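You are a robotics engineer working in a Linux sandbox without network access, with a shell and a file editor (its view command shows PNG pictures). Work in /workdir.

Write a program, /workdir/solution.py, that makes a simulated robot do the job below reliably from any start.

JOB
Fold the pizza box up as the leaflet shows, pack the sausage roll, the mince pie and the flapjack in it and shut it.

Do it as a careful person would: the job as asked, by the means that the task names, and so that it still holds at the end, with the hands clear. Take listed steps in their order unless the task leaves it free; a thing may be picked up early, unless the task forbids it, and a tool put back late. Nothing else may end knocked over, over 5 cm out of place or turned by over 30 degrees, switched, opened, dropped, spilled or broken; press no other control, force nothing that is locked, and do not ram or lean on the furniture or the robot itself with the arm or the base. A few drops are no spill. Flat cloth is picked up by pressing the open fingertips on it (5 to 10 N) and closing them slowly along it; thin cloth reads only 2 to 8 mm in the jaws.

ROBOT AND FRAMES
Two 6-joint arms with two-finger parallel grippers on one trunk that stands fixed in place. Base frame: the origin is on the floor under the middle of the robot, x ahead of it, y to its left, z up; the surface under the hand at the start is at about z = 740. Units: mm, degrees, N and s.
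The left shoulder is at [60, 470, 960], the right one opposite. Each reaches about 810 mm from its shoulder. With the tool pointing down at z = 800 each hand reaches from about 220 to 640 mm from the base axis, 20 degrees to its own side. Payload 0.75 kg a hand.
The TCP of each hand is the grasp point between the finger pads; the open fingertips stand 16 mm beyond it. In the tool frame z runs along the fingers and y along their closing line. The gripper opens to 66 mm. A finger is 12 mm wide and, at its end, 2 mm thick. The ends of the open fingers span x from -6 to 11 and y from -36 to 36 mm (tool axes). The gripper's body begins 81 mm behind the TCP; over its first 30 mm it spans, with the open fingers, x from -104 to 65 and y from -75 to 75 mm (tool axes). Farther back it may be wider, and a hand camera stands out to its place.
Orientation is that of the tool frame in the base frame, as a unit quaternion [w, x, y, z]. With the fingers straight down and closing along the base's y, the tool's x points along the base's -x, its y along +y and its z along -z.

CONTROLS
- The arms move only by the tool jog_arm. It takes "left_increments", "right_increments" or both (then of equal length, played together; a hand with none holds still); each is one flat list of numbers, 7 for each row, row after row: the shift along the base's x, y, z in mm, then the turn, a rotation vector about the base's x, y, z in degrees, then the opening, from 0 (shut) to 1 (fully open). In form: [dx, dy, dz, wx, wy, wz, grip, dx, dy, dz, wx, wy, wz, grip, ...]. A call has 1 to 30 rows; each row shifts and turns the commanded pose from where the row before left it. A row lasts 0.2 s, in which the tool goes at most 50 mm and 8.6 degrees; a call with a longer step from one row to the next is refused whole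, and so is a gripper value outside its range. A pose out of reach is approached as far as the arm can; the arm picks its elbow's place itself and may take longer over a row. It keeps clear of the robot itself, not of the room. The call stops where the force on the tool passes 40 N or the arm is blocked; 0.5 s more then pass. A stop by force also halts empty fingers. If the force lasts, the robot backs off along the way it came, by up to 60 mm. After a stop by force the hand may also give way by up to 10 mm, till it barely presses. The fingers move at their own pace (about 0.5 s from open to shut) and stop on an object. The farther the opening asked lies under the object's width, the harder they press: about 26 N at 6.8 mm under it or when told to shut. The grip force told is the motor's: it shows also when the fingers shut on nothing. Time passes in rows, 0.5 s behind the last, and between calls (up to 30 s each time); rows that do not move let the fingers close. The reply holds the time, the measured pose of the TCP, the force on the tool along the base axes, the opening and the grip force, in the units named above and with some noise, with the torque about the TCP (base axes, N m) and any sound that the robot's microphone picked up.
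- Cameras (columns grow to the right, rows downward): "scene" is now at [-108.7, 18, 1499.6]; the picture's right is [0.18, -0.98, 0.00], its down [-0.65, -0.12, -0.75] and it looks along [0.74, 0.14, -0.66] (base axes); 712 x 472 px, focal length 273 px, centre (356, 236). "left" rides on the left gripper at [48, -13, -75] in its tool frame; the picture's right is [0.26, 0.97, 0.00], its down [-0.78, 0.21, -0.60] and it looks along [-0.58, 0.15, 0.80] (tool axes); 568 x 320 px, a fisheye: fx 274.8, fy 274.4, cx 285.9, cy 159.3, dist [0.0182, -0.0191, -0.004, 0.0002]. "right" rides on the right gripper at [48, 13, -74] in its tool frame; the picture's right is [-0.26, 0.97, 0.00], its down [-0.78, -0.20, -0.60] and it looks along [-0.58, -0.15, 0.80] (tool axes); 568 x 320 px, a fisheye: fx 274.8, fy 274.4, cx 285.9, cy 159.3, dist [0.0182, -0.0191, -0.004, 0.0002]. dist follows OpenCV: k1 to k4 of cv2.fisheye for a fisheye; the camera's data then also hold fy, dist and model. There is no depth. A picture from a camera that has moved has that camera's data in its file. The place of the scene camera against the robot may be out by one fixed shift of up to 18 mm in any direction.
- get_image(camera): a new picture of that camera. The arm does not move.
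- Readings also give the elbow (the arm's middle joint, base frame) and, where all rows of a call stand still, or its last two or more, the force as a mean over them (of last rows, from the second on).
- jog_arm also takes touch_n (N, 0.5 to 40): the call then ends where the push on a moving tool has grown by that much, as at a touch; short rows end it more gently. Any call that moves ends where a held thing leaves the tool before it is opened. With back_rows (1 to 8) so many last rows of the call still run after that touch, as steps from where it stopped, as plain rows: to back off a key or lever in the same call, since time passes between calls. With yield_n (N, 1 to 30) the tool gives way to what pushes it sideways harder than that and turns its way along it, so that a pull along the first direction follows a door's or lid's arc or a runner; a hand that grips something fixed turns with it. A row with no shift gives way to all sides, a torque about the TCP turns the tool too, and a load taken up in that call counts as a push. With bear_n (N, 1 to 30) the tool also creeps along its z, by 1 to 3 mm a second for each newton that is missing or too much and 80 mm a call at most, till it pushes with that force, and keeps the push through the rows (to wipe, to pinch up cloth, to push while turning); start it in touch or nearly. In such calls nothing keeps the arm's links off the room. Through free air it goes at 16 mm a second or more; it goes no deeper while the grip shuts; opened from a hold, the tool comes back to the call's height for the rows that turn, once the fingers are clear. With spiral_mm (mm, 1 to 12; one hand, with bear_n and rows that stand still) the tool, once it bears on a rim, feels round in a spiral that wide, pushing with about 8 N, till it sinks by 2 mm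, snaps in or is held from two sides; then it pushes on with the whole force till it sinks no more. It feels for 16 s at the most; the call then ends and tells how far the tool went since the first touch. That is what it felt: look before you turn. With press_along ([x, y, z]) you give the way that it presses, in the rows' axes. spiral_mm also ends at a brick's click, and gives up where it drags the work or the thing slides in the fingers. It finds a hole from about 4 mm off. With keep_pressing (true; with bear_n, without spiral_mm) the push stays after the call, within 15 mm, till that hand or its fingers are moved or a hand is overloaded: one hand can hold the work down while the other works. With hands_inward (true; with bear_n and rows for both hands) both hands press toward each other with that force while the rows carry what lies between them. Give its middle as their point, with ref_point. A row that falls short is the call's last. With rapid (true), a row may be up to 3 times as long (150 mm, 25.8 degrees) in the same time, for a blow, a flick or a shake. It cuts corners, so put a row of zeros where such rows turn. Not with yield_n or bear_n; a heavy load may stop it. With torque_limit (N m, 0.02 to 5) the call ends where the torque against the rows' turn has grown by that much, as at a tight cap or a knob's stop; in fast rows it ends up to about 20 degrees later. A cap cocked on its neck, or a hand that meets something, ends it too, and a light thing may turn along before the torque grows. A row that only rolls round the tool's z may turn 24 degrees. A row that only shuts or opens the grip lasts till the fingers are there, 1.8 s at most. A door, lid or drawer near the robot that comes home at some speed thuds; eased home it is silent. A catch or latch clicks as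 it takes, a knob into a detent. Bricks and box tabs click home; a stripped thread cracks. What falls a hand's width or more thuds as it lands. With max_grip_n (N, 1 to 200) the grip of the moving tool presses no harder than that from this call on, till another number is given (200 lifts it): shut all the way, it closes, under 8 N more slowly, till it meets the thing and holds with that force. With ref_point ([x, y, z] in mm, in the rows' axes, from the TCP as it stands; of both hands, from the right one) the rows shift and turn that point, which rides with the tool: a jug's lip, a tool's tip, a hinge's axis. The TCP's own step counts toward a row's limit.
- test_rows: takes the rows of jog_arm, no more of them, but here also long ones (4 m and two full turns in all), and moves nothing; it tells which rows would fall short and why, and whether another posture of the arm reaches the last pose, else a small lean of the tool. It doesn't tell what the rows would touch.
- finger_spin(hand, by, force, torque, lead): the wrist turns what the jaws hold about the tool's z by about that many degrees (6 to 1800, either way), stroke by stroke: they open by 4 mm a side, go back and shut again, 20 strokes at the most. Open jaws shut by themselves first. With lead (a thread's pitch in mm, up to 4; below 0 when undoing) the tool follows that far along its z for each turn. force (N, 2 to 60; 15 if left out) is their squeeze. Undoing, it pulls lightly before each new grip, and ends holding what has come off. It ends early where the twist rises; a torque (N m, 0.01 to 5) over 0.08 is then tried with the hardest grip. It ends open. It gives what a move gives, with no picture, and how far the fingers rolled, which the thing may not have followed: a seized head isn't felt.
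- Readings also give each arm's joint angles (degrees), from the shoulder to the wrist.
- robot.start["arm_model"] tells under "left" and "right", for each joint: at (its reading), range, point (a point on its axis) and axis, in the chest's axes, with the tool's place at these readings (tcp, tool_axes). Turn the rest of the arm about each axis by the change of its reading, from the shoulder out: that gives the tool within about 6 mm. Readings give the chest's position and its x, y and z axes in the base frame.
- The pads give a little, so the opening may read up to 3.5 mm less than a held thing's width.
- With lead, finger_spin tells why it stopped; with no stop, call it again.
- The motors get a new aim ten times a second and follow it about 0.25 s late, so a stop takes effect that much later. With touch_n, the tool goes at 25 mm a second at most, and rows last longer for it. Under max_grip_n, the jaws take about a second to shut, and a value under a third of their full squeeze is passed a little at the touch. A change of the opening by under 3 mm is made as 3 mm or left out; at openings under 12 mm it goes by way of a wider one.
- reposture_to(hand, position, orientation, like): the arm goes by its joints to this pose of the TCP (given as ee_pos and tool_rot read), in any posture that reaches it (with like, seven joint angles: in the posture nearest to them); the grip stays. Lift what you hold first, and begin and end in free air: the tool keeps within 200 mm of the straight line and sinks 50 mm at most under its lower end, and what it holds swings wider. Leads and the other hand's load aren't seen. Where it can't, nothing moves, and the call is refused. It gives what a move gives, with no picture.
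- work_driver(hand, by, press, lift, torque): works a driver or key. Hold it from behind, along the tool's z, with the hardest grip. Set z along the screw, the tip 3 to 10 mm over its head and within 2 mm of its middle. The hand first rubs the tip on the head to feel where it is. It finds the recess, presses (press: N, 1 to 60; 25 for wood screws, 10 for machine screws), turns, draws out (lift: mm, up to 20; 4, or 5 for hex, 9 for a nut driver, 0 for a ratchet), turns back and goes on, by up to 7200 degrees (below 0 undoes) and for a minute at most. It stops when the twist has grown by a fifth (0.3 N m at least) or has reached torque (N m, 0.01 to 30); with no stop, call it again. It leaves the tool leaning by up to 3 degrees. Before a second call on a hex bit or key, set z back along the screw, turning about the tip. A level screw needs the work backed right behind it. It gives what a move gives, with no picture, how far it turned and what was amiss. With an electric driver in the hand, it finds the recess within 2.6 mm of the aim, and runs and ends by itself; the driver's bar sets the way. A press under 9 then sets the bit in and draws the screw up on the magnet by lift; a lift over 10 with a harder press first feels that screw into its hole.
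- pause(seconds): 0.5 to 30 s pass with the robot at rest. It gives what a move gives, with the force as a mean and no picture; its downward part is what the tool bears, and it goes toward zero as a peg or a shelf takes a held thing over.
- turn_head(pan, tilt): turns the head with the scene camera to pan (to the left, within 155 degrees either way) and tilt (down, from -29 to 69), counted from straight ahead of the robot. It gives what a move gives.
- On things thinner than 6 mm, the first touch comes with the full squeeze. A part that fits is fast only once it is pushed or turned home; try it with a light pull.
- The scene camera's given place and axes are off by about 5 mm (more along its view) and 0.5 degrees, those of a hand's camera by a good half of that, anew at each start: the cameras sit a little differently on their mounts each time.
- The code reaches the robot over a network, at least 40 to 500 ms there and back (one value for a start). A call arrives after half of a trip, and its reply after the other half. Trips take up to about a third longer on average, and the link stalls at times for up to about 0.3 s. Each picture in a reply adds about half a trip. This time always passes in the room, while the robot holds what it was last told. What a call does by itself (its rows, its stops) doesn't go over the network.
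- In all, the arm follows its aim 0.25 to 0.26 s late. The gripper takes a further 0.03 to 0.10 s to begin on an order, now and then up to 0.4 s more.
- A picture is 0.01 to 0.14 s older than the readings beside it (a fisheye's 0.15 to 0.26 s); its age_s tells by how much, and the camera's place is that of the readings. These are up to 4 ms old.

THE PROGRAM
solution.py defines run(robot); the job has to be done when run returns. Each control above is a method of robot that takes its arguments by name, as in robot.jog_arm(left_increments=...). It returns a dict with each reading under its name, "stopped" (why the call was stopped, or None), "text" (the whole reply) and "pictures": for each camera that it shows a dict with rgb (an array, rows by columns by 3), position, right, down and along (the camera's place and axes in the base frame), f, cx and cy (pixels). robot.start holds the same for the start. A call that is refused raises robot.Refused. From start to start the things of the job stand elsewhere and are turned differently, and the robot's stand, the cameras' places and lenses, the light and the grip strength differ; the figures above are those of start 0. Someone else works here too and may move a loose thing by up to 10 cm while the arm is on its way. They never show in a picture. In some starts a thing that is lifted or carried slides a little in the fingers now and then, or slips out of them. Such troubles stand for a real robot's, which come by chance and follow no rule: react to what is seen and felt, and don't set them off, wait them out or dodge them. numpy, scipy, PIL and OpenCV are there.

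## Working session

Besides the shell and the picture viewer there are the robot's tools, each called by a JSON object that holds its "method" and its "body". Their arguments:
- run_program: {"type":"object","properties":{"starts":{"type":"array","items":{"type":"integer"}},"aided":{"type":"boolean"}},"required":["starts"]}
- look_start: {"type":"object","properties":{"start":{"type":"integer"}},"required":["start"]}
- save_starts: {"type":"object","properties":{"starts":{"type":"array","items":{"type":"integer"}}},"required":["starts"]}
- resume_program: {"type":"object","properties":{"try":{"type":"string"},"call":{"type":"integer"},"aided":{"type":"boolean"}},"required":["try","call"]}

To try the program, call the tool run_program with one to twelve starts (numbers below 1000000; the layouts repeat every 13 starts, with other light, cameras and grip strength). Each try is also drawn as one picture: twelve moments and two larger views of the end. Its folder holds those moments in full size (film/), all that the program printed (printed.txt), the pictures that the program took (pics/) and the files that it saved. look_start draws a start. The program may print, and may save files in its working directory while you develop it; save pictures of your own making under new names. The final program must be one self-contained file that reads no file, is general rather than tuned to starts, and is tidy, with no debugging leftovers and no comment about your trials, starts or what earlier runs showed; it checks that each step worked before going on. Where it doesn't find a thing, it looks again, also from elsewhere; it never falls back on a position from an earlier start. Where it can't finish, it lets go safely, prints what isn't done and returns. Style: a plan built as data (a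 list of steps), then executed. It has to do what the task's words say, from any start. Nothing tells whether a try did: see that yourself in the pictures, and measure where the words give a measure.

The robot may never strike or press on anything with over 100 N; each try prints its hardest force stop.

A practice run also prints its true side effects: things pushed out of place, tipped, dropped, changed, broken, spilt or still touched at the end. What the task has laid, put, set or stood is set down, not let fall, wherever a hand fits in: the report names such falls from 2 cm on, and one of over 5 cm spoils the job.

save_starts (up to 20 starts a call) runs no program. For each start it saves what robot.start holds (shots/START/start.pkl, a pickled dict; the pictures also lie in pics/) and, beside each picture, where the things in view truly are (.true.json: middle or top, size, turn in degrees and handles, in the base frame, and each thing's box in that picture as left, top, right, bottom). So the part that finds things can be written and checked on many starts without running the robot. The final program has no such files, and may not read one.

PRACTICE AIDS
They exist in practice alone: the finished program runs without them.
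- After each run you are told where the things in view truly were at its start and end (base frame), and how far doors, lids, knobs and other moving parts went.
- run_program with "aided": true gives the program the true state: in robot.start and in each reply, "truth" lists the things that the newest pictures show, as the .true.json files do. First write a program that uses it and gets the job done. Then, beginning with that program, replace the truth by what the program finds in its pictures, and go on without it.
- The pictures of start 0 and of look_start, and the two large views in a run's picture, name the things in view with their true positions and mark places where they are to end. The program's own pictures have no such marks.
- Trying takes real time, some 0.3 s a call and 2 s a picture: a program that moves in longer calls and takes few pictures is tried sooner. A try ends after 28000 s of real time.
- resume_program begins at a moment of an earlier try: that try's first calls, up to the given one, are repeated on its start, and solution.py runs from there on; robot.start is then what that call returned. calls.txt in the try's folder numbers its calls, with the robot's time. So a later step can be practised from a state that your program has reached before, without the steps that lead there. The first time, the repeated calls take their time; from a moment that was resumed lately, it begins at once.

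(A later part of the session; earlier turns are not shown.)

```bash
cd /workdir; sed -n 330,630p dev/prim.py
```

```text
            p=L(t['lid flap']['pivot']);a=np.degrees(np.arctan2(p[2],-p[1]))-l*.78;return a,a+l
    print('   no lid');return 40,52
def restart(b,left=(0,100,150),RL=tool(0,10),right=(0,-330,260),RR=tool(0,10)):
    b.go(left=[P(w=44),P(n=2),P(b.tip('left')[0]+90*Z)]);b.refresh();b.sync('left',left,RL);b.sync('right',right,RR);b.refresh()
def wing_pose(s,bw,psi,phi,g=15,along=120,r=22,flip=False):
    H=BACK+45.1*dd(bw);e=s*X*cs(phi)[0]+nn(psi)*cs(phi)[1];m=-s*X*cs(phi)[1]+nn(psi)*cs(phi)[0]
    z=-cs(g)[0]*dd(psi)-cs(g)[1]*e;R=frame(z,m)
    if (R[:,0]@e>0)!=flip: R=frame(z,-m)
    return H+along*dd(psi)+s*77*X+r*e,R
def wing_hold(s,e,w,kappa,F=O,u=45,L=120,rho=32,lift=0,bw=82):
    d,o=lid_axes(e);y=s*X*cs(rho)[0]-o*cs(rho)[1];z=(-o*cs(rho)[0]-s*X*cs(rho)[1])*cs(kappa)[0]-d*cs(kappa)[1]
    R=frame(z,y)
    if R[:,0]@d*s>0: R=frame(z,-y)
    return P(BACK+45.1*dd(bw)+L*d+(1.5+lift)*o+s*u*X+y*w/2,R,w,F)
def jp(b,h,wp,start=None):
    "waypoints of a straight line in joint space"
    a=b.arm[h];W=lambda t,R:(b.c+b.B@vec(*t)-16*(b.B@R)[:,2],b.B@R)
    q0=ik(h,*W(*(b.aim(h) if start is None else (start.tip,start.R))));q1=ik(h,*W(wp.tip,wp.R));n=int(np.abs(q1-q0).max()/5)+1;out=[]
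    for k in np.arange(1,n+1)/n:
        p,R=fk(h,q0+(q1-q0)*k);out.append(P(b.B.T@(p+16*R[:,2]-b.c),b.B.T@R,wp.w,O))
    return out
def wing(b,s,top=115,holds=0):
    bw,psi=lid_state(b);W=lambda phi,w,back=0:(lambda p,R:P(p-back*R[:,2],R,w,O))(*wing_pose(s,bw,psi,phi,12,flip=True))
    b.go(right=jp(b,'right',W(60,66,120))+[W(40,66,70),P(n=2),W(40,66)]);b.go(right=[P(w=0),P(n=2)],tag='grip %.0f %.0f'%(bw,psi))
    b.go(right=[W(a,0) for a in np.linspace(50,top,8)],tag='turn')
    b.go(right=[W(a,0) for a in (top-15,top-30,60)]+[P(w=40),P(n=2),W(60,40,120)],tag='off')
def flap(b,top=115):
    bw,psi=lid_state(b);W=lambda phi,w,back=0,low=0:(lambda p,R:P(p-back*R[:,2],R,w,O))(*flap_pose(bw-low,psi-low,phi,5))
    b.go(right=jp(b,'right',W(0,66,90))+[P(n=2),W(0,66)]);b.go(right=[P(w=0),P(n=2)],tag='grip %.0f %.0f'%(bw,psi))
    b.go(right=[W(a,0,0,a/top*(psi-30)) for a in np.linspace(10,top,12)],tag='turn')
    b.go(right=[W(top-25,0,0,psi-32),W(60,0,0,3)]+[P(w=40),P(n=2),W(60,40,70)],tag='off')
def flap_hold(e,w,F=O,L=133,rho=45,lift=0,bw=88):
    d,o=lid_axes(e);y=d*cs(rho)[0]-o*cs(rho)[1]
    return P(BACK+45.1*dd(bw)+L*d+(1.5+lift)*o+y*w/2,tool(0,-5,e-rho),w,F)
def close_lid(b):
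    push=lambda e,f:-lid_axes(e)[1]*f
    bw0,psi=lid_state(b);e0=180-psi;BW=lambda e:np.interp(e,(25,55,e0),(86,80,bw0))
    def H(e,w=66,F=O,lift=0): return wing_hold(1,e,w,e-np.interp(e,(70,150),(40,68)),F,rho=np.interp(e,(70,130),(32,0)),lift=lift,bw=BW(e),L=122)
    def N(e,w,F=O,lift=0): return wing_hold(-1,e,w,e-8,F,lift=lift,bw=BW(e),L=122)
    s=H(e0,lift=35);t=P(s.tip+110*dd(psi),s.R,66)
    b.go(right=jp(b,'right',t)+[s,P(n=2)],tag='behind')
    b.go(right=[H(e,66,push(e,1.5)-Z*np.interp(e,(68,100),(1.5,0))) for e in np.linspace(e0,68,12)],tag='68');print(lid_state(b))
    b.go(left=[P(F=O),P(w=40),P(n=2),P(FRONT+50*Z),P(FRONT+vec(-30,50,150))]);b.refresh()
    s=N(68,66,lift=15);t=P(s.tip+40*Z-30*X,s.R,66);b.go(left=jp(b,'left',t)+[s,P(n=2),N(68,66)],tag='beside')
    Fw=lambda s,e,f:push(e,1)-Z*.5-s*X*f
    def run(seq,tag): b.go(left=[N(e,w,Fw(-1,e,f)) for e,w,f in seq],right=[H(e,w,Fw(1,e,f)) for e,w,f in seq],tag=tag)
    run([(62,66,0)]+[(62,w,(66-w)/30*6) for w in np.linspace(64,36,7)]+[(62,36,6)]*2,'squeeze');b.pic('scene');print(lid_state(b))
    run([(e,36,6) for e in range(59,40,-3)],'41');print(lid_state(b))
    run([(e,36,6) for e in range(38,22,-3)],'23')
    run([(23,w,(66-w)/30*6) for w in np.linspace(40,66,5)],'open');b.pic('scene');print(lid_state(b))
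    print('MARK',b.n)
    b.go(left=N(23,66,lift=70));b.refresh()
    t=flap_hold(23,66,lift=60);b.go(left=jp(b,'left',t)+[P(n=2),flap_hold(23,66,n=3) if 0 else flap_hold(23,66),flap_hold(21,66,push(21,1.5))],tag='front')
    R=tool(0,10,35);t=P((0,-125,110),R,0,O)
    b.go(right=[H(23,66,lift=50),P(H(23,66,lift=50).tip+vec(0,-70,20))]);b.go(right=jp(b,'right',t)+[P((0,-115,35)),P(n=2),P((0,-91,35),n=3)],tag='back')
    K=np.linspace(0,1,8)[1:]
    b.go(left=[flap_hold(21,66-35*k,push(21,1.5)-7*k*lid_axes(21)[0]) for k in K]+[P(n=2)],right=[P(F=(0,7*k,0)) for k in K],tag='flap')
    b.go(left=[flap_hold(e,31,push(e,3)-7*lid_axes(e)[0]) for e in (18,15,12,9,8,8)],tag='in');b.pic('scene')
    b.go(left=[flap_hold(8,31,push(8,4)-7*(1-k)*lid_axes(8)[0],rho=45-45*k) for k in K],right=[P(F=(0,7*(1-k),0)) for k in K],tag='level')
    b.go(left=[flap_hold(e,31,push(e,f),rho=0) for e,f in ((5,5),(2,7),(0,10),(0,12),(0,12))],tag='home')
    b.go(left=[P(F=O,n=2),flap_hold(0,31,rho=0,lift=90)],right=P((0,-150,90)),tag='free')
    for _ in range(2): b.call('pause',seconds=5);print(b.angles(),lid_state(b))
def world(b,tip,R,w=None,n=1): return P(b.B.T@(vec(*tip)-b.c),b.B.T@R,w,O,n=n)
def pack(b,name,width,spot,lean=20):
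    b.call('get_image',camera='scene');t=b.truth[name];c=vec(*t['centre'][:2],753)
    d=c-SHOULDER['left'];a0=np.degrees(np.arctan2(d[1],d[0]));hd=a0+(t['yaw']-a0+90)%180-90 if width<50 else t['yaw']+180*round((a0-t['yaw'])/180)
    R=tool(hd,lean);RB=tool(-90,lean)
    b.go(left=jp(b,'left',world(b,c+90*Z,R,66))+[P(n=2),world(b,c+25*Z,R),P(n=2),world(b,c,R,n=2)],tag='over '+name)
    b.go(left=[P(w=0),P(n=6)],max_grip_n=4,tag='grip');w=b.last['left_width']
    b.go(left=[world(b,c+90*Z,R,n=4)]);b.go(left=jp(b,'left',P((*spot,100),RB,0))+[P(n=2),P((*spot,25),n=4),P(n=2),P((*spot,8),n=3),P(n=2)],tag='down')
    b.go(left=[P(w=min(66,w+9)),P(n=3),P((*spot,100),n=4)],tag='off')
    b.go(left=P(w=66),max_grip_n=200)
def lid_stroke(b,a0=None,holds=1):
    R=tool(0,10,25);out=-Y
    def arc(a,r,f=0): return P(at(BACK+r*dd(a)-2*nn(a),R,out),R,66,f*nn(a))
    def pin(bw,l,f=1): return P(at(BACK+45.1*dd(bw)+177*dd(bw+l)-2*nn(bw+l),R,out),R,66,f*nn(bw+l))
    b.go(right=[arc(a0,330),arc(a0-8,270),P(n=2),arc(a0-6,222)],tag='under')
    b.go(right=[arc(a,np.interp(a,(15,95),(218,222)),1) for a in range(a0,96,5)],tag='up');print(lid_state(b))
    b.go(right=[pin(86,20),pin(88,26),pin(88,32)],tag='over');print(lid_state(b))
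    for _ in range(holds): b.call('pause',seconds=30)
    print(lid_state(b))
    b.go(right=[pin(88*k+40*(1-k),32*k+12*(1-k),0) for k in np.linspace(.9,0,8)]+[arc(45,285),arc(50,300)],tag='off');print(lid_state(b))
    b.call('pause',seconds=10);print(lid_state(b))
def flap(b,top=115):
    bw,psi=lid_state(b);W=lambda phi,w,back=0,low=0:(lambda p,R:P(p-back*R[:,2],R,w,O))(*flap_pose(bw-low*.6,psi-low,phi,5))
    b.go(right=jp(b,'right',W(0,66,90))+[P(n=2),W(0,66)]);b.go(right=[P(w=0),P(n=2)],tag='grip %.0f %.0f'%(bw,psi))
    b.go(right=[W(a,0,0,a/top*(psi-35)) for a in np.linspace(10,top,12)],tag='turn')
    b.go(right=[W(top-25,0,0,psi-40),W(60,0,0,-5)]+[P(w=40),P(n=2),W(60,40,70)],tag='off')
def pack(b,name,width,spot,lean=20):
    b.call('get_image',camera='scene');t=b.truth[name];c=vec(*t['centre'][:2],753)
    d=c-SHOULDER['left'];a0=np.degrees(np.arctan2(d[1],d[0]));hd=a0+(t['yaw']-a0+90)%180-90
    R=tool(hd,lean);RB=tool(-90,lean);c=c+rot(Z,hd)@X*(7+lean/6)
    b.go(left=jp(b,'left',world(b,c+90*Z,R,66))+[P(n=2)]);b.pic('left',name[:4]+'90');b.go(left=[world(b,c+25*Z,R),P(n=2),world(b,c,R,n=2)],tag='over '+name);b.pic('left',name[:4]+'0')
    b.go(left=[P(w=0),P(n=6)],max_grip_n=4,tag='grip');w=b.last['left_width']
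    b.go(left=[world(b,c+90*Z,R,n=4)]);b.go(left=jp(b,'left',P((*spot,100),RB,0))+[P(n=2),P((*spot,25),n=4),P(n=2),P((*spot,8),n=3),P(n=2)],tag='down')
    b.go(left=[P(w=min(66,w+9)),P(n=3),P((*spot,100),n=4)],tag='off')
    b.go(left=P(w=66),max_grip_n=200)
def lidF(e,L=122): return max(0,20.2*(5.5+.45*(92-e))/L) if e<85 else np.interp(e,(85,125),(1.5,0))
def close_lid(b):
    push=lambda e,f,g=0:-lid_axes(e)[1]*f-lid_axes(e)[0]*g
    bw0,psi=lid_state(b);e0=180-psi;BW=lambda e:np.interp(e,(76,e0),(88,bw0))
    def H(e,w=66,F=O,lift=0,L=118): return wing_hold(1,e,w,e-np.interp(e,(70,150),(40,68)),F,rho=np.interp(e,(70,130),(32,0)),lift=lift,bw=BW(e),L=L)
    def N(e,w,F=O,lift=0): return wing_hold(-1,e,w,e-8,F,lift=lift,bw=BW(e),L=118)
    s=H(e0,lift=35,L=132);t=P(s.tip+110*dd(psi),s.R,66)
    b.go(right=jp(b,'right',t)+[s,P(n=2)],tag='behind')
    b.go(right=[H(e,66,push(e,lidF(e),np.interp(e,(64,85),(3,0))),L=np.interp(e,(64,85),(118,132))) for e in np.linspace(e0,64,14)],tag='64');print(lid_state(b))
    b.go(left=[P(F=O),P(w=40),P(n=2),P(FRONT+50*Z),P(FRONT+vec(-30,50,150))],tag='let go')
    s=N(64,66,lift=15);t=P(s.tip+40*Z-30*X,s.R,66);b.go(left=jp(b,'left',t)+[s,P(n=2),N(64,66)],tag='beside')
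    Fw=lambda s,e,f:push(e,lidF(e)/2,1.5)-s*X*f
    def run(seq,tag): b.go(left=[N(e,w,Fw(-1,e,f)) for e,w,f in seq],right=[H(e,w,Fw(1,e,f)) for e,w,f in seq],tag=tag)
    run([(60,66,0)]+[(60,w,(66-w)/30*6) for w in np.linspace(64,36,7)]+[(60,36,6)]*2,'squeeze');b.pic('scene');print(lid_state(b))
    run([(e,36,6) for e in range(57,40,-3)],'42');print(lid_state(b))
    run([(e,36,6) for e in range(38,22,-3)],'23')
    run([(23,w,(66-w)/30*6) for w in np.linspace(40,66,5)],'open');b.pic('scene');print(lid_state(b))
    print('MARK',b.n)
    b.go(left=N(23,66,lift=70),right=H(23,66,push(23,lidF(23)),),tag='one');b.refresh()
    t=flap_hold(23,66,lift=60);b.go(left=jp(b,'left',t)+[P(n=2),flap_hold(23,66),flap_hold(22,66,push(22,3))],tag='front')
    R=tool(0,10,35);t=P((0,-125,110),R,0,O)
    b.go(right=[H(23,66,lift=50),P(H(23,66,lift=50).tip+vec(0,-70,20))],left=flap_hold(22,66,push(22,5.5)),tag='swap');b.go(right=jp(b,'right',t)+[P((0,-115,35)),P(n=2),P((0,-91,35),n=3)],tag='back')
    K=np.linspace(0,1,8)[1:]
    b.go(left=[flap_hold(21,66-35*k,push(21,5.5,7*k)) for k in K]+[P(n=2)],right=[P(F=(0,5*k,0)) for k in K],tag='flap')
    b.go(left=[flap_hold(e,31,push(e,7,7)) for e in (18,15,12,9,8,8)],tag='in');b.pic('scene')
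    b.go(left=[flap_hold(8,31,push(8,8,7*(1-k)),rho=45-45*k) for k in K],right=[P(F=(0,5*(1-k),0)) for k in K],tag='level')
    b.go(left=[flap_hold(e,31,push(e,f),rho=0) for e,f in ((5,10),(2,12),(0,15),(0,18),(0,18))],tag='home')
    b.go(left=[P(F=O,n=2),flap_hold(0,31,rho=0,lift=120)],right=P((0,-150,90)),tag='free')
    for _ in range(2): b.call('pause',seconds=5);print(b.angles(),lid_state(b))
def regrip(b):
    b.go(left=[P(w=44),P(n=2),P(b.tip('left')[0]+90*Z)]);b.refresh();b.sync('left',FRONT+80*Z,RF);b.sync('right',(0,-350,300),tool(60,30));b.refresh();grip_front(b);b.refresh()
def close_lid(b):
    push=lambda e,f,g=0:-lid_axes(e)[1]*f-lid_axes(e)[0]*g
    bw0,psi=lid_state(b);e0=180-psi;BW=lambda e:np.interp(e,(72,e0),(90,bw0));E1=108
    def H(e,w=66,F=O,lift=0,L=118): return wing_hold(1,e,w,e-np.interp(e,(70,150),(40,68)),F,rho=np.interp(e,(E1,130),(32,15)),lift=lift,bw=BW(e),L=L)
    def N(e,phi,F=O,back=0,r=24):
        d,o=lid_axes(e);c,s=cs(phi);n=-X*s+o*c
        R=tool(-18,np.interp(e,(30,80),(36,50)))
        return P(BACK+45.1*dd(BW(e))+118*d-77*X+r*(-X*c-o*s)+(3+back)*n,R,0,F)
    s=H(e0,lift=35);t=P(s.tip+110*dd(psi),s.R,66);n=N(E1,57,back=35)
    b.go(left=[P(F=O),P(w=40),P(n=2),P(FRONT+90*Z)]);b.refresh()
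    b.go(right=jp(b,'right',t)+[s,P(n=2)],left=jp(b,'left',P(n.tip+vec(-20,30,40),n.R,0)),tag='behind')
    b.go(right=[H(e,66,push(e,.5)) for e in np.linspace(e0,E1,5)],left=[P(n=4),n,P(n=2),N(E1,57,back=3,)],tag='up');print(lid_state(b))
    def run(seq,tag):
        l=[];r=[]
        for e,k in seq:
            phi=57+45*k;G=np.interp(e,(30,70,95,E1),(0,2.5,2.5,1))*k
            l.append(N(e,phi,push(e,lidF(e)*.3,G)+7*k*(X*cs(phi)[1]-lid_axes(e)[1]*cs(phi)[0])))
            r.append(H(e,66-30*k,push(e,lidF(e)*.7,G)-7*k*X))
        b.go(left=l,right=r,tag=tag)
    run([(E1,k) for k in np.linspace(0,1,9)]+[(E1,1)]*2,'squeeze');b.pic('scene');print(lid_state(b))
    run([(e,1) for e in range(E1-4,70,-4)],'72');print(lid_state(b))
    run([(e,1) for e in range(68,46,-4)],'48');print(lid_state(b))
    run([(e,1) for e in range(44,22,-3)],'23')
    K=np.linspace(1,0,6)
    b.go(left=[N(23,57+45*k,7*k*X) for k in K]+[N(23,57,back=30)],right=[H(23,66-30*k,push(23,lidF(23))-7*k*X) for k in K],tag='open');b.pic('scene');print(lid_state(b))
    print('MARK',b.n)
    t=flap_hold(23,66,lift=60);b.go(left=[P(b.aim('left')[0]+vec(0,30,70))]);b.go(left=jp(b,'left',t)+[P(n=2),flap_hold(23,66),flap_hold(22,66,push(22,3))],tag='front')
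    R=tool(0,10,35);t=P((0,-125,110),R,0,O)
    b.go(right=[H(23,66,lift=50),P(H(23,66,lift=50).tip+vec(0,-70,20))],left=flap_hold(22,66,push(22,5.5)),tag='swap');b.go(right=jp(b,'right',t)+[P((0,-115,35)),P(n=2),P((0,-91,35),n=3)],tag='back')
    K=np.linspace(0,1,8)[1:]
    b.go(left=[flap_hold(21,66-35*k,push(21,5.5,7*k)) for k in K]+[P(n=2)],right=[P(F=(0,5*k,0)) for k in K],tag='flap')
    b.go(left=[flap_hold(e,31,push(e,7,7)) for e in (18,15,12,9,8,8)],tag='in');b.pic('scene')
    b.go(left=[flap_hold(8,31,push(8,8,7*(1-k)),rho=45-45*k) for k in K],right=[P(F=(0,5*(1-k),0)) for k in K],tag='level')
    b.go(left=[flap_hold(e,31,push(e,f),rho=0) for e,f in ((5,10),(2,12),(0,15),(0,18),(0,18))],tag='home')
    b.go(left=[P(F=O,n=2),flap_hold(0,31,rho=0,lift=120)],right=P((0,-150,90)),tag='free')
    for _ in range(2): b.call('pause',seconds=5);print(b.angles(),lid_state(b))
def close_wings(b):
    push=lambda e,f,g=0:-lid_axes(e)[1]*f-lid_axes(e)[0]*g
    bw0,psi=lid_state(b);e0=180-psi;BW=lambda e:np.interp(e,(72,e0),(90,bw0));E1=108;L=118
    def spot(s,e,phi,back=0,depth=24):
        d,o=lid_axes(e);c,sn=cs(phi);n=s*X*sn+o*c
        return BACK+45.1*dd(BW(e))+L*d+s*X*(77+depth*c/sn)-depth*o+(1.5+back)*n,n
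    def H(e,phi,F=O,back=0,lift=0,rho=24):
        k=e-np.interp(e,(70,150),(40,68));R=wing_hold(1,e,66,k,rho=rho).R;p,n=spot(1,e,phi,back)
        return P(at(p+lift*lid_axes(e)[1],R,X),R,66,F)
    def N(e,phi,F=O,back=0): return P(spot(-1,e,phi,back+2)[0],tool(-18,np.interp(e,(30,80),(36,50))),0,F)
    s=H(e0,57,back=8,lift=35);t=P(s.tip+110*dd(psi),s.R,66);n=N(E1,57,back=35)
    b.go(left=[P(F=O),P(w=40),P(n=2),P(FRONT+90*Z)]);b.refresh()
    b.go(right=jp(b,'right',t)+[s,P(n=2)],left=jp(b,'left',P(n.tip+vec(-20,30,40),n.R,0)))
    b.go(right=[H(e,57,push(e,.5),back=4) for e in np.linspace(e0,E1,5)],left=[P(n=4),n,P(n=2),N(E1,57,back=4)],tag='up')
    def run(E,tag):
        l=[];r=[]
        for e in E:
            phi=np.interp(e,(54,62,75,90,104),(102,92,80,68,57));f=.23*(phi-57);G=np.interp(e,(30,60,90,104),(0,1.5,.5,0))
            l.append(N(e,phi,push(e,lidF(e)*.35,G)+f*cs(phi)[1]*X))
            r.append(H(e,phi,push(e,lidF(e)*.65,G)-f*cs(phi)[1]*X))
        b.go(left=l,right=r,tag=tag)
    for a,z in ((104,90),(88,76),(74,62),(60,54),(52,40),(38,24)):
        run(np.arange(a,z-1,-2),str(z))
        if z in(76,54): b.pic('scene')
    K=np.linspace(1,0,6)
    b.go(left=[N(24,57+45*k,10*k*X) for k in K]+[N(24,57,back=30)],right=[H(24,102,push(24,lidF(24))-10*k*X,back=8*(1-k)) for k in K],tag='open');b.pic('scene')
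    print('MARK',b.n)
    return H(24,102,back=8,lift=50)
def close_flap(b,up):
    push=lambda e,f,g=0:-lid_axes(e)[1]*f-lid_axes(e)[0]*g
    b.refresh();t=flap_hold(23,66,lift=60);b.go(left=[P(b.aim('left')[0]+vec(0,30,70))]);b.go(left=jp(b,'left',t)+[P(n=2),flap_hold(23,66),flap_hold(22,66,push(22,3))],tag='front')
    R=tool(0,10,35);t=P((0,-125,110),R,0,O)
    b.go(right=[up,P(up.tip+vec(0,-70,20))],left=flap_hold(22,66,push(22,5.5)),tag='swap');b.go(right=jp(b,'right',t)+[P((0,-115,35)),P(n=2),P((0,-91,35),n=3)],tag='back')
    K=np.linspace(0,1,8)[1:]
    b.go(left=[flap_hold(21,66-35*k,push(21,5.5,7*k)) for k in K]+[P(n=2)],right=[P(F=(0,5*k,0)) for k in K],tag='flap')
    b.go(left=[flap_hold(e,31,push(e,7,7)) for e in (18,15,12,9,8,8)],tag='in');b.pic('scene')
    b.go(left=[flap_hold(8,31,push(8,8,7*(1-k)),rho=45-45*k) for k in K],right=[P(F=(0,5*(1-k),0)) for k in K],tag='level')
    b.go(left=[flap_hold(e,31,push(e,f),rho=0) for e,f in ((5,10),(2,12),(0,15),(0,18),(0,18))],tag='home')
    b.go(left=[P(F=O,n=2),flap_hold(0,31,rho=0,lift=120)],right=P((0,-150,90)),tag='free')
    for _ in range(2): b.call('pause',seconds=5);print(b.angles(),lid_state(b))
def close_wings(b):
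    push=lambda e,f,g=0:-lid_axes(e)[1]*f-lid_axes(e)[0]*g
    bw0,psi=lid_state(b);e0=180-psi;BW=lambda e:np.interp(e,(72,e0),(90,bw0));E1=94;L=118
    def spot(s,e,phi,back=0,depth=24):
        d,o=lid_axes(e);c,sn=cs(phi);n=s*X*sn+o*c
        return BACK+45.1*dd(BW(e))+L*d+s*X*(77+depth*c/sn)-depth*o+(1.5+back)*n,n
    def H(e,phi,F=O,back=0,lift=0,rho=24):
        k=e-np.interp(e,(70,150),(40,68));R=wing_hold(1,e,66,k,rho=rho).R;p,n=spot(1,e,phi,back)
        return P(at(p+lift*lid_axes(e)[1],R,X),R,66,F)
    def N(e,phi,w,F=O,back=0):
        p,R=wing_pose(-1,BW(e),180-e,phi,32,122,20,True);return P(p-back*R[:,2],R,w,F)
    s=H(e0,57,back=8,lift=35);t=P(s.tip+110*dd(psi),s.R,66)
    b.go(left=[P(F=O),P(w=40),P(n=2),P(FRONT+90*Z)]);b.refresh()
    b.go(right=jp(b,'right',t)+[s,P(n=2)],left=jp(b,'left',N(E1,57,44,back=110)))
    b.go(right=[H(e,57,push(e,.7),back=4) for e in np.linspace(e0,E1,6)]+[P(n=2)],left=[P(n=6),N(E1,57,44,back=50),P(n=2),N(E1,57,44,back=0),P(n=2)])
    b.go(left=[P(w=0),P(n=2)],tag='grip')
    def run(E,tag):
        l=[];r=[]
        for e in E:
            phi=np.interp(e,(36,46,56,E1),(92,100,100,57));f=.12*(phi-57);G=np.interp(e,(30,60,85,E1),(0,2.5,2.5,0))
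            l.append(N(e,phi,0,push(e,lidF(e)*.3,G)+f*X))
            r.append(H(e,phi,push(e,lidF(e)*.7)-f*X))
        b.go(left=l,right=r,tag=tag)
    for a,z in ((92,78),(76,56),(54,44),(42,36)):
        run(np.arange(a,z-1,-2),str(z))
        if z in(56,): b.pic('scene')
    n=N(36,90,7,back=45);b.go(left=[N(36,90,7),P(n=2),n,P(n.tip+vec(-20,50,10))],right=[H(36,100,push(36,lidF(36)),back=8),P(n=3)],tag='open');b.pic('scene')
    b.go(right=[H(e,100,push(e,lidF(e)*.8),back=8) for e in (33,30,27,24,24)],tag='24')
    print('MARK',b.n)
    return lambda e,f=0:H(e,100,push(e,lidF(e)+f),back=10,lift=-2)
def close_flap(b,H):
    b.refresh();R=tool(-90,50)
    def T(e,phi,f=0,back=0,depth=19):
        d,o=lid_axes(e);c,s=cs(phi);n=d*s+o*c
        return P(LID+(162.3+depth*c/s)*d-depth*o+(4+back)*n,R,0,-f*d)
    b.go(left=jp(b,'left',T(20,57,back=50))+[P(n=2),T(20,57,back=4)],tag='front')
    b.go(left=[T(20,a,.14*(a-57)) for a in np.linspace(57,108,9)]+[P(n=2)],tag='flap')
    b.go(left=[T(e,108,7) for e in (18,16,14,12,10,9,9)],right=[H(e) for e in (18,16,14,12,10,9,9)],tag='in');b.pic('scene');b.pic('left')
    b.go(left=[T(9,90,0),P(T(9,90,back=15).tip+40*Z),P((0,58,95),tool(-90,30),30),P(n=2)],tag='out')
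    b.go(left=[P((0,58,58),n=3),P((0,58,48),F=(0,0,-8),n=4)],right=[P(n=3),P(H(9).tip+60*Z,F=O,n=4)],tag='press')
    b.go(left=[P(F=(0,0,-20),n=4),P(n=3)],tag='home')
    b.go(left=[P(F=O,n=4),P((0,70,150))],right=P((0,-150,150)),tag='free')
    for _ in range(2): b.call('pause',seconds=5);print(b.angles(),lid_state(b))
def close_flap(b,H):
    b.refresh();u=-20
    def T(e,phi,f=0,g=0,lift=0,depth=24):
        d,o=lid_axes(e);c,s=cs(phi);a=162.3+depth*c/s+1.5/s-124;h=depth+1.5;w=min(66,np.hypot(a,h));rho=np.degrees(np.arctan2(h,a))
        return P(LID+u*X+124*d+(1.5+lift)*o+(d*cs(rho)[0]-o*cs(rho)[1])*w/2,tool(0,5,e-rho),w,-o*f-d*g)
    b.go(left=jp(b,'left',T(24,45,lift=50))+[P(n=2),T(24,45,lift=5),T(22,45,2),P(n=2)],tag='front')
    up=H(22);R=tool(0,10,35);t=P((0,-125,100),R,0,O)
    b.go(right=[P(up.tip+vec(15,0,50),F=O),P(up.tip+vec(15,-80,70))],left=T(21,45,4),tag='swap');b.go(right=jp(b,'right',t)+[P((u,-115,30)),P(n=2),P((u,-91,30),n=3)],tag='back')
    A=np.linspace(45,106,10)
    b.go(left=[T(20,a,4,max(0,a-55)*.08) for a in A]+[P(n=2)],right=[P(F=(0,max(0,a-55)*.08,0)) for a in A],tag='flap')
    b.go(left=[T(e,106,5+(20-e)/4,4) for e in (18,16,14,12,10,8,8)],tag='in');b.pic('scene');b.pic('left')
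    b.go(left=[T(7,90,8,0,depth=k) for k in (20,15,10,5,0)],right=P(F=O,n=4),tag='level')
    b.go(left=[P((u,55,48),tool(0,5),36,(0,0,-12),n=4),P(F=(0,0,-22),n=4),P(n=3)],tag='home')
    b.go(left=[P(F=O,n=4),P((0,70,150))],right=P((0,-150,150)),tag='free')
    for _ in range(2): b.call('pause',seconds=20);print(b.angles(),lid_state(b))
def flap_pinch(b,hold=30,top=176):
    bw0,psi0=lid_state(b)
    def Q(psi,phi=None,w=66,rho=None,a=25,r=24,f=0,back=0):
        d,n=dd(psi),nn(psi);A=BACK+45.1*dd(np.interp(psi,(psi0-20,psi0,105),(bw0-18,bw0,88)))+(162.3-a)*d-1.5*n
        if phi is not None:
            c,s=cs(phi);y=vec(a+r*c+1.5*s,1.5+r*s-1.5*c);w=np.hypot(*y);rho=np.degrees(np.arctan2(*y)) if rho is None else rho
        R=tool(0,5,90-psi+rho);return P(A+w/2*(d*cs(rho)[1]+n*cs(rho)[0])-back*R[:,2],R,w,f*n)
    p=psi0-8
    b.go(right=jp(b,'right',Q(p,rho=p-40,back=80))+[P(n=2),Q(p,rho=p-40)]+[Q(a,rho=a-40,f=1.5*(a-p)/(105-p)) for a in np.linspace(p,105,12)]+[P(n=2)],tag='up');print(lid_state(b))
    F=lambda phi:Q(np.interp(phi,(110,180),(105,85)),phi,a=np.interp(phi,(56,150),(25,30)),r=np.interp(phi,(56,150),(23,30)),rho=np.interp(phi,(50,120,180),(65,35,0)),f=np.interp(phi,(110,180),(1.5,0)))
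    b.go(right=[F(x) for x in range(50,101,5)],tag='100');b.pic('right')
    b.go(right=[F(x) for x in range(105,151,5)],tag='150');b.pic('right')
    b.go(right=[F(x) for x in range(155,top+1,5)]+[P(w=0),P(n=2)],tag='flat');b.pic('right');print(lid_state(b))
    b.call('pause',seconds=hold)
    b.go(right=[Q(85,w=w,rho=np.interp(w,(10,66),(0,45)),a=30) for w in np.linspace(12,66,10)]+[Q(a,rho=a-40) for a in np.linspace(85,p,6)]+[Q(p,rho=p-40,back=80)],tag='off');print(lid_state(b),b.angles())
def shut(b,H):
    b.refresh()
    b.go(right=[H(24,-3),P(H(24).tip+vec(15,0,40),F=O)],tag='let go');b.call('pause',seconds=5);print(lid_state(b),b.angles())
    R=tool(-90,20)
    def T(e,f): d,o=lid_axes(e);return P(LID+135*d+3*o,R,40,-f*o)
    b.go(left=jp(b,'left',P(T(40,0).tip+40*Z,R,40))+[T(40,0),P(n=2)]+[T(e,5) for e in range(36,11,-4)],right=P((0,-150,170)),tag='12');print(lid_state(b),b.angles())
    b.go(left=[T(e,8) for e in (9,6,3,0)]+[T(0,20),P(n=3)],tag='home');print(lid_state(b),b.angles())
    b.go(left=[P(F=O,n=4),P((0,70,150))],tag='free')
    for _ in range(2): b.call('pause',seconds=20);print(b.angles(),lid_state(b))
def flap_pinch(b,hold=30,top=176):
    bw0,psi0=lid_state(b);T=100
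    def Q(psi,phi=None,w=66,rho=None,a=28,r=27,f=0,back=0,g=0):
        d,n=dd(psi),nn(psi);A=BACK+45.1*dd(np.interp(psi,(psi0-20,psi0,105),(bw0-18,bw0,85)))+(162.3-a)*d-1.5*n
        if phi is not None:
            c,s=cs(phi);y=vec(a+r*c+1.5*s,1.5+r*s-1.5*c);w=np.hypot(*y);rho=min(np.degrees(np.arctan2(*y)),(180-phi)/2)
        R=tool(0,5,90-psi+rho);return P(A+w/2*(d*cs(rho)[1]+n*cs(rho)[0])-back*R[:,2],R,w,f*n+g*d)
    p=psi0-8
    b.go(right=jp(b,'right',Q(p,rho=p-38,back=80))+[P(n=2),Q(p,rho=p-38)]+[Q(a,rho=a-38,f=1.5*(a-p)/(T-p)) for a in np.linspace(p,T,12)]+[P(n=2)],tag='up');print(lid_state(b))
    F=lambda phi:Q(np.interp(phi,(110,180),(T,85)),phi,f=np.interp(phi,(110,180),(1.2,.5)),g=np.interp(phi,(70,120),(0,4)))
    b.go(right=[F(x) for x in range(55,101,5)],tag='100');print(lid_state(b))
    b.go(right=[F(x) for x in range(105,141,5)],tag='140');print(lid_state(b))
    b.go(right=[F(x) for x in range(145,top+1,5)]+[P(w=0),P(n=2)],tag='flat');b.pic('right');print(lid_state(b))
    b.call('pause',seconds=hold)
    b.go(right=[Q(85,w=w,rho=np.interp(w,(10,66),(0,45))) for w in np.linspace(12,66,10)]+[Q(a,rho=a-40) for a in np.linspace(85,p,6)]+[Q(p,rho=p-40,back=80)],tag='off');print(lid_state(b),b.angles())
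```

```bash
cd /workdir; cat dev/ident3.py dev/dv.py dev/mont.py dev/mk.sh; cat solution.py | tail -45
```

```text
import sys,pickle,glob,time
sys.path.insert(0,'/workdir/dev')
for f in ('a_geometry','b_blank','c_picture'): exec(open(f'/workdir/src/{f}.py').read())
import dv
np.set_printoptions(precision=2,suppress=True,linewidth=170)
names,P0,N0=edge_samples()
slit=(np.abs(np.abs(P0[:,0])-83)<2)&(np.abs(N0[:,0])>.99)
P0=P0[~slit]+[0,0,1.5];N0=N0[~slit]
def free(pic,P,N,sig):
    p0,A0=pic.position.copy(),pic.axes.copy();tcp=p0+A0[:,2]*100;z=np.zeros(6);L=np.diag(sig)
    for reach,tries in ((60,60),(12,10),(4,1),(3,1)):
        x=L@z;R=from_rotvec(x[3:]);pic.position=tcp+x[:3]+R@(p0-tcp);pic.axes=R@A0
        a=pic.project(P);T=np.cross(N,Z);t=unit(pic.project(P+T*.1)-a);n=np.c_[t[:,1],-t[:,0]];n*=np.sign(((pic.project(P+N*.1)-a)*n).sum(1))[:,None]
        g=np.stack([((pic.project(P+e*.01)-a)*n).sum(1)*100 for e in np.eye(3)],1)
        J=-np.c_[g,np.radians(np.cross(P-tcp-x[:3],g))];ok=(pic.sample(pic.clear,a[:,None])[:,0]>.99)|((reach>30)&(np.abs(a-[284,160])<[284,160]).all(1))
        off,st=pic.edges(a[ok],n[ok],reach,np.ones(ok.sum(),bool));A=J[ok]@L
        zz=z.copy();z,H,hit=match_edges(A,off+(A@z)[:,None],st,np.full(ok.sum(),.15),z,reach/3,tries) if reach>30 else match_edges(A,off+(A@z)[:,None],st,np.full(ok.sum(),.15),z,reach/3,1)
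    x=L@z;R=from_rotvec(x[3:]);pic.position=tcp+x[:3]+R@(p0-tcp);pic.axes=R@A0
    miss=off+(A@(zz-z))[:,None];j=np.argmax(st*np.exp(-miss**2/2),1);r=np.arange(len(j));good=hit>.3
    return x,hit.mean(),ok.sum(),dict(idx=np.where(ok)[0][good],m=(a[ok]+off[r,j][:,None]*n[ok])[good],n=n[ok][good])
if __name__=='__main__':
  out={}
  for s in range(12):
    o=pickle.load(open(f'runs/056_start{s}/out.pkl','rb'));c,y=dv.boxpose(dv.truth(s));B=rot(Z,np.degrees(y));P=P0@B.T+[c[0],c[1],740];N=N0@B.T;res=[];t0=time.time();last={}
    for k,p in o['pics'].items():
        h=p['cam'];pic=Picture(h,p);sig=[10,10,10,.6,.6,.6] if h=='scene' else [15,15,15,2.5,2.5,2.5]
        x,f,n,obs=free(pic,P,N,sig)
        res.append(dict(h=h,x=x,f=f,n=n,obs=obs,pos=pic.position,axes=pic.axes,data={k:v for k,v in p.items() if k not in('rgb','truth')},P=P))
    out[s]=res;print(s,'%.1fs'%(time.time()-t0),' '.join('%.0f'%(r['f']*100) for r in res),res[0]['x'],flush=True)
  pickle.dump(out,open('dev/ident3.pkl','wb'))
import json,pickle,numpy as np,cv2
from PIL import Image
from scipy.spatial.transform import Rotation as Rot
np.set_printoptions(precision=2,suppress=True,linewidth=160)
def project(p,X):
    d=X-p['position']; x=d@p['right'];y=d@p['down'];z=d@p['along']
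    if p.get('model')=='fisheye':
        r=np.hypot(x,y)+1e-9; th=np.arctan2(r,z);k=p['dist'];t2=th*th
        s=th*(1+t2*(k[0]+t2*(k[1]+t2*(k[2]+t2*k[3]))))/r
        return np.stack([p['cx']+p['f']*x*s,p['cy']+p['fy']*y*s],-1)
    return np.stack([p['cx']+p['f']*x/z,p['cy']+p['f']*y/z],-1)
def truth(i):
    t={}
    for c in ['scene','left','right']:
        for th in json.load(open(f'/workdir/shots/{i}/pics/000_{c}.true.json'))['things']: t[th['name']]=th
    return t
def boxpose(t):
    b=t['pizza box']; c=np.array(b['centre']);y=np.radians(b['yaw']-180);num=0;den=0
    for n,th in t.items():
        if 'pivot' in th and 'ear' not in n and 'wing' not in n:
            d=(np.array(th['pivot'])-c)[:2]; a=np.arctan2(d[1],d[0])-y; a=(a+np.pi/4)%(np.pi/2)-np.pi/4
            num+=a*(d@d);den+=d@d
    return c,y+num/den
def rectify(p,c,y,ur=(-150,150),vr=(-350,200),s=2,z=743):
    v,u=np.meshgrid(np.arange(vr[1],vr[0],-1/s),np.arange(ur[1],ur[0],-1/s))
    X=np.stack([c[0]+u*np.cos(y)-v*np.sin(y),c[1]+u*np.sin(y)+v*np.cos(y),0*u+z],-1)
    q=project(p,X).astype(np.float32)
    return cv2.remap(p['rgb'],q[...,0],q[...,1],cv2.INTER_CUBIC)
import sys,pickle,glob,numpy as np,cv2
from PIL import Image
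run=sorted(glob.glob('/workdir/runs/*'))[-1] if len(sys.argv)<2 or sys.argv[1]=='-' else glob.glob('/workdir/runs/%s*'%sys.argv[1])[0]
o=pickle.load(open(run+'/out.pkl','rb'));ims=[]
sel=sys.argv[2].split(',') if len(sys.argv)>2 else None
sys.path.insert(0,'/workdir/dev');from dv import project
for k,p in o['pics'].items():
    if sel and not any(s in k for s in sel): continue
    im=p['rgb']
    if p['cam']=='scene':
        c=np.array(p['truth']['pizza box']['centre'])+[0,-40,30] if 'pizza box' in p.get('truth',{}) else np.array([400,-60,770.])
        u,v=project(p,c);w=p['f']*.34;M=np.array([[w/284,0,u-w],[0,w/284,v-w*160/284]])
        im=cv2.warpAffine(im,M,(568,320),flags=cv2.INTER_CUBIC|cv2.WARP_INVERSE_MAP)
    else: im=im[::-1,::-1].copy()
    cv2.putText(im,k,(4,16),0,.55,(0,255,0),2);ims.append(im)
while len(ims)%3: ims.append(0*ims[0])
m=Image.fromarray(np.vstack([np.hstack(ims[i:i+3]) for i in range(0,len(ims),3)]))
s=float(sys.argv[3]) if len(sys.argv)>3 else .75
m.resize((int(m.width*s),int(m.height*s)),Image.LANCZOS).save('/workdir/pics/m.png');print(run,len(ims))
#!/bin/bash
cat /workdir/dev/core.py /workdir/dev/prim.py - > /workdir/solution.py
        return stopped
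    def tip(s,h):
        p,R=s.arm[h].true();return s.B.T@(p-s.c),s.B.T@R
    def aim(s,h):
        p,R=s.arm[h].aim;return s.B.T@(p-s.c),s.B.T@R
    def show(s,h,tag=''):
        t,R=s.tip(h);r=s.last
        print('#%d'%s.n,tag,h[0],t,'e',t-s.aim(h)[0],'F',(s.B.T@vec(*r[h+'_force'])).round().astype(int),'w',r[h+'_width'],r[h+'_grasp_force'],s.angles())
    def now(s,name): return s.truth['pizza box '+name]['now']
    def angles(s):
        b=s.truth['pizza box'];t=b['t'];c,y=s.boxnow();d=s.B.T@(c-s.c)
        return 'box %.0f,%.0f,%.0f %+.0f° t%s '%(*d,y-s.th,b.get('tilt'))+' '.join('%s=%.0f'%(''.join(w[0] for w in n[10:].split()),v['now']) for n,v in sorted(s.truth.items()) if 'now' in v and v['t']==t and abs(v['now'])>=1 and not (n[10:] in QUIET and abs(v['now']-90)<3 or n[10:] in('wall top','inner wall','left back ear','right back ear') and QUIET))
    def land(s,h,tip,R,w=None,F=6,tag=None):
        tip=vec(*tip);a=s.arm[h]
        s.go(**{h:[P(tip+40*Z,R,w,O),P(tip+8*Z,n=2),P(tip,n=2),P(F=(0,0,-F),n=2)]},tag=tag)
        dz=tip[2]-s.tip(h)[0][2];a.fix[2]+=dz;a.turn=ik(h,a.aim[0]-a.fix-16*a.aim[1][:,2],a.aim[1],a.turn+a.off)-a.off
        return dz
    def save(s):
        for e in s.log: e['r']={k:v for k,v in e['r'].items() if k!='pictures'}
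        pickle.dump(dict(log=s.log,pics=s.pics),open('out.pkl','wb'))
O=(0,0,0)
def at(tip,R,toward,w=66):
    "middle of the fingertips when the finger on the side toward is at tip"
    return vec(*tip)-np.sign(R[:,1]@toward)*w/2*R[:,1]
def cs(a): return np.cos(np.radians(a)),np.sin(np.radians(a))
def run(robot):
    b=Bot(robot)
    try: exp(b)
    except SystemExit as e: print('EXIT',e)
    finally: b.save()
VIEWS={'right':[((330,-120,940),tool(0,10)),((300,-260,870),tool(30,15)),((330,-230,850),tool(90,15)),((470,-230,860),tool(90,25,15)),((380,-330,870),tool(0,10,30)),((320,-60,850),tool(0,0)),((400,-130,840),tool(90,5,-15)),((400,-300,940),tool(60,30))],
 'left':[((330,80,940),tool(0,10)),((300,150,870),tool(-30,15)),((330,150,860),tool(-90,25)),((450,150,860),tool(-90,30,-10)),((360,130,870),tool(0,10,-25)),((340,30,850),tool(0,10)),((380,60,840),tool(-80,40)),((350,220,940),tool(-60,30))]}
def goto(b,h,tip,R):
    q=Rot.from_matrix(R).as_quat();b.call('reposture_to',hand=h,position=[float(x) for x in vec(*tip)-16*R[:,2]],orientation=[float(x) for x in (q[3],*q[:3])])
def exp(b):
    park=lambda h:goto(b,h,(250,-440*SIGN[h],950),tool(0,0))
    for h in HANDS: park(h)
    b.call('turn_head',pan=3,tilt=55);b.call('pause',seconds=.5);b.pic('scene')
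    for h in HANDS:
        for i,v in enumerate(VIEWS[h]+VIEWS[h][-2::-1]):
            goto(b,h,*v)
            if i in(5,9): b.call('jog_arm',**{h+'_increments':[0,0,0,0,0,0,0 if i==5 else 1]*3})
            b.call('pause',seconds=.6);b.pic(h)
        park(h)
    b.pic('scene')
```

```bash
cd /workdir; cat dev/fit0.py; cat dev/cal1.py; ls shots/0 shots/0/pics; python -c "
import json;d=json.load(open('shots/0/pics/'+[f for f in __import__('os').listdir('shots/0/pics') if 'scene' in f and 'true' in f][0]));
for t in (d if isinstance(d,list) else d.get('things',d))[:5]: print(t)"
```

```text
import sys;sys.path.insert(0,'/workdir/dev')
from dv import *
import core
from scipy.optimize import least_squares
from scipy.ndimage import map_coordinates,gaussian_filter,minimum_filter
# half outline polylines (u>=0), walking from the front to the back
POLY=[[(0,182),(24,182)],[(28,185),(61,185)],[(65,182),(77,182),(80,139)],[(85,140),(114,140),(125,120),(125,86)],[(127,82),(127,-82)],[(125,-86),(125,-115),(114,-134),(85,-134)],
 [(80,-137),(92,-146),(103,-159),(113,-178),(113,-276),(80,-290)],[(75,-297),(61,-331),(0,-331)]]
def samples(poly,gap=4):
    P=[];N=[];I=[];k=0
    for pl in poly:
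        for j in range(len(pl)-1):
            a,b=np.array(pl[j],float),np.array(pl[j+1],float);L=np.linalg.norm(b-a);n=max(2,int(L/gap));d=(b-a)/L
            for t in (np.arange(n)+.5)/n:
                if min(t,1-t)*L<1.5: continue
                for s in (1,-1):
                    P.append([s*(a+t*(b-a))[0],(a+t*(b-a))[1],3]);N.append([-s*d[1],d[0],0]);I.append((k+j,t,s))
        k+=len(pl)
    return np.array(P),np.array(N),I
def moved(p,x):
    R=Rot.from_rotvec(x[3:]/100).as_matrix();q=dict(p);q['position']=p['position']+x[:3]
    for k in ('right','down','along'): q[k]=R@p[k]
    return q
def find(p,P,N,rng):
    g=gaussian_filter(p['rgb'].astype(float)@[.2,.8,0],.7);dark=minimum_filter(g,5)<70
    a=project(p,P);T=np.cross(N,[0,0,1]);t=project(p,P+T)-a;t/=np.linalg.norm(t,axis=1)[:,None];n=np.c_[t[:,1],-t[:,0]];n*=np.sign(((project(p,P+N)-a)*n).sum(1))[:,None]
    s=np.arange(-rng-2,rng+2.1,.5);Q=a[:,None]+s[None,:,None]*n[:,None]
    v=map_coordinates(np.log(g+5),[Q[...,1],Q[...,0]],order=1,cval=np.nan);dk=map_coordinates(dark*1.,[Q[...,1],Q[...,0]],order=1,cval=1)>0
    d=v[:,:-4]-v[:,4:];d[dk[:,:-4]|dk[:,4:]]=0;d=np.nan_to_num(d);i=d[:,1:-1].argmax(1)+1;r=np.arange(len(i))
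    c=d[r,i];l=d[r,i-1];h=d[r,i+1];off=s[2:-2][i]+.25*np.clip((l-h)/(l-2*c+h-1e-9),-1,1)
    ok=(c>.07)&(l>0)&(h>0)&(c>=l)&(c>=h)
    return a+off[:,None]*n,n,ok
def track(p,P,N,rngs=(25,15,8,4,3)):
    x=np.zeros(6)
    for rng in rngs:
        m,n,ok=find(moved(p,x),P,N,rng)
        f=lambda x:np.r_[((project(moved(p,x),P[ok])-m[ok])*n[ok]).sum(1),x*.05]
        x=least_squares(f,x,loss='cauchy',f_scale=max(.5,rng/6)).x
    r=f(x)[:-6]
    return x,m,n,ok,r
def inbox(p,c,y):
    R=Rot.from_euler('z',-y).as_matrix();q=dict(p);q['position']=R@(p['position']-[c[0],c[1],740])
    for k in ('right','down','along'): q[k]=R@p[k]
    return q
if __name__=='__main__':
    o=pickle.load(open('runs/004_start4/out.pkl','rb'));c,y=boxpose(truth(4));print(c,np.degrees(y))
    pics=[inbox(p,c,y) for p in o['pics'].values()]
    V=np.array([v for pl in POLY for v in pl],float);V0=V.copy()
    def polys(V):
        out=[];k=0
        for pl in POLY: out.append(V[k:k+len(pl)]);k+=len(pl)
        return out
    cur=list(pics)
    for it in range(3):
        P,N,I=samples(polys(V));obs=[]
        for k,p in enumerate(cur):
            x,m,n,ok,r=track(p,P,N,(25,15,8,4,3) if it==0 else (5,3));cur[k]=moved(p,x);obs.append((m,n,ok))
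        i0=np.array([i[0] for i in I]);t=np.array([i[1] for i in I])[:,None];s=np.array([i[2] for i in I])
        def f(z):
            W=z[:V.size].reshape(-1,2);Pp=W[i0]*(1-t)+W[i0+1]*t;Pp=np.c_[Pp[:,0]*s,Pp[:,1],0*s+3]
            res=[((project(moved(p,z[V.size+6*k:V.size+6*k+6]),Pp[ok])-m[ok])*n[ok]).sum(1) for k,(p,(m,n,ok)) in enumerate(zip(cur,obs))]
            return np.concatenate(res+[(W-V0).ravel()*.3,z[V.size:]*.02])
        z=least_squares(f,np.r_[V.ravel(),np.zeros(6*len(cur))],loss='soft_l1',f_scale=.5,max_nfev=12).x
        V=z[:V.size].reshape(-1,2);cur=[moved(p,z[V.size+6*k:V.size+6*k+6]) for k,p in enumerate(cur)]
        print('rms',np.median(np.abs(f(z))))
    for pl in polys(V): print(pl.round(1).tolist())
    acc=0;w=0
    for p,q in zip(pics,cur):
        Rp=np.c_[p['right'],p['down'],p['along']];Rq=np.c_[q['right'],q['down'],q['along']];dR=Rq@Rp.T
        pe,Re=core.pose(p['read'],p['cam']);pe=pe-[c[0],c[1],740]
        print(p['cam'][0],core.joints(p['read'],p['cam']).round(),'dTCP',q['position']+dR@(pe-p['position'])-pe,'drot tool',Re.T@core.rotvec(dR))
        im=rectify(q,[0,0],0,s=3,z=3).astype(float);g=cv2.erode(im[...,1],np.ones((15,15)))>75
        ww=g*np.exp(-((np.mgrid[150:-150:-1/3,200:-350:-1/3]-q['position'][:2,None,None])**2).sum(0)/150**2)/q['position'][2]**3
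        acc=acc+im*ww[...,None];w=w+ww[...,None]
    im=(acc/(w+1e-30)).astype(np.uint8).copy()
    for u in range(-150,151,10): cv2.line(im,(0,(150-u)*3),(8 if u%50 else 20,(150-u)*3),(0,0,255))
    for v in range(-350,201,10): cv2.line(im,((200-v)*3,0),((200-v)*3,8 if v%50 else 20),(0,0,255))
    Image.fromarray(im).save('pics/mosaic.png');pickle.dump((pics,cur),open('dev/cal4.pkl','wb'))
import sys;sys.path.insert(0,'/workdir/dev')
from dv import *
from core import *
import fit0
from scipy.optimize import least_squares
np.set_printoptions(precision=2,suppress=True,linewidth=170)
POLY=[[(0,181.6),(24,181.6)],[(29,184.6),(60,184.6)],[(65,181.6),(75.6,181.6),(78.7,139)],[(85,142.1),(114,142.1),(124.3,122.2),(124.3,86)],[(126.4,82),(126.4,-82)],[(124.7,-86),(124.7,-115.4),(114.6,-135.9),(85,-135.9)],
 [(82,-139),(92.1,-144.6),(104,-158.9),(114.2,-178.4),(114.2,-274.2),(82,-287.3)],[(71.5,-298),(60.5,-332.3),(0,-332.3)]]
P,N,I=fit0.samples(POLY)
pics,cur=pickle.load(open('dev/cal4.pkl','rb'));c,y=boxpose(truth(4));c=vec(c[0],c[1],740)
Rb=Rot.from_euler('z',y).as_matrix()
def grav(h,q):
    p,R,Pj,A=chain(h,q);m=[0,.8,.4,.3,.2,.6];cm=[Pj[0],(Pj[1]+Pj[2])/2,(Pj[2]+Pj[3])/2,(Pj[3]+Pj[4])/2,(Pj[4]+Pj[5])/2,Pj[5]]
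    return np.array([sum(A[j]@np.cross(cm[k]-Pj[j],vec(0,0,-9.81*m[k])) for k in range(j,6)) for j in range(6)])/1000
D={h:[] for h in HANDS};prev={}
for k,(p,q) in enumerate(zip(pics,cur)):
    h=p['cam'];qq=joints(p['read'],h);dr=np.sign(qq-prev.get(h,qq));prev[h]=qq
    if k in (2,12): continue
    x,m,n,ok,r=fit0.track(q,P,N,(3,3));good=np.where(ok)[0][np.abs(r)<1]
    pe,Re=pose(p['read'],h);qq=ik(h,pe,Re,qq)
    cp=Re.T@(Rb@p['position']+c-pe);cR=Re.T@Rb@np.c_[p['right'],p['down'],p['along']]
    D[h].append(dict(p=p,q=qq,dr=dr,g=grav(h,qq),cp=cp,cR=cR,P=P[good]@Rb.T+c,m=m[good],n=n[good],F=np.array(p['read'][h+'_force'])))
def cam(h,d,z,e=0):
    pt,Rt=fk(h,d['q']+z[:6]+z[12:18]*d['g']+z[18:24]*d['dr']+e);C=Rt@from_rotvec(z[9:12])@d['cR']
    return dict(d['p'],position=pt+Rt@(d['cp']+z[6:9])+z[24:27],right=C[:,0],down=C[:,1],along=C[:,2])
for h in HANDS:
  for name,sg,sb in (('off',1e-4,1e-4),('sag',.5,1e-4),('sag+bl',.5,.5)):
    sig=np.r_[[5]*6,[2]*3,[.3]*3,[sg]*6,[sb]*6,[.5]*3]
    def res(d,z,e=0): return ((project(cam(h,d,z,e),d['P'])-d['m'])*d['n']).sum(1)
    f=lambda z:np.concatenate([res(d,z*sig)/np.sqrt(len(d['P']))*4 for d in D[h]]+[z])
    z=least_squares(f,np.zeros(27)).x*sig
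    print(h,name,'rms px',np.array([np.sqrt(np.mean(res(d,z)**2)) for d in D[h]]));print('   ',z[:6],z[6:12],z[12:18],z[18:24])
    if name!='off':
      for d in D[h]:
        e=least_squares(lambda e:np.r_[res(d,z,e)/np.sqrt(len(d['P']))*30,e/.3],np.zeros(6)).x
        if name=='sag':print('      e',e,'dTCP',jac(h,d['q'])[:3]@np.radians(e),np.sqrt(np.mean(res(d,z,e)**2)).round(2),d['dr'])
shots/0:
pics
start.pkl

shots/0/pics:
000_left.json
000_left.png
000_left.true.json
000_right.json
000_right.png
000_right.true.json
000_scene.json
000_scene.png
000_scene.true.json
{'name': 'pizza box', 'centre': [434.0, -53.0, 742.0], 'size': [163.0, 173.0, 3.0], 'yaw': 168.0, 'tilt': 0, 'foot_top_z': [740.0, 743.0], 'box': [375, 276, 440, 334]}
{'name': 'sausage roll', 'centre': [470.0, 212.0, 759.0], 'size': [80.0, 38.0, 22.0], 'yaw': -8.0, 'tilt': 0, 'foot_top_z': [748.0, 770.0], 'box': [322, 269, 341, 291]}
{'name': 'pizza box inside', 'top': [434.0, -55.0, 743.0], 'size': [136.0, 136.0], 'yaw': 168.0}
{'name': 'mince pie', 'centre': [487.0, 295.0, 759.0], 'size': [55.0, 55.0, 22.0], 'yaw': -12.0, 'tilt': 0, 'foot_top_z': [748.0, 770.0], 'box': [302, 264, 318, 278]}
{'name': 'flapjack', 'centre': [505.0, 378.0, 757.0], 'size': [70.0, 36.0, 19.0], 'yaw': -17.0, 'tilt': 0, 'foot_top_z': [748.0, 767.0], 'box': [279, 256, 299, 275]}
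```

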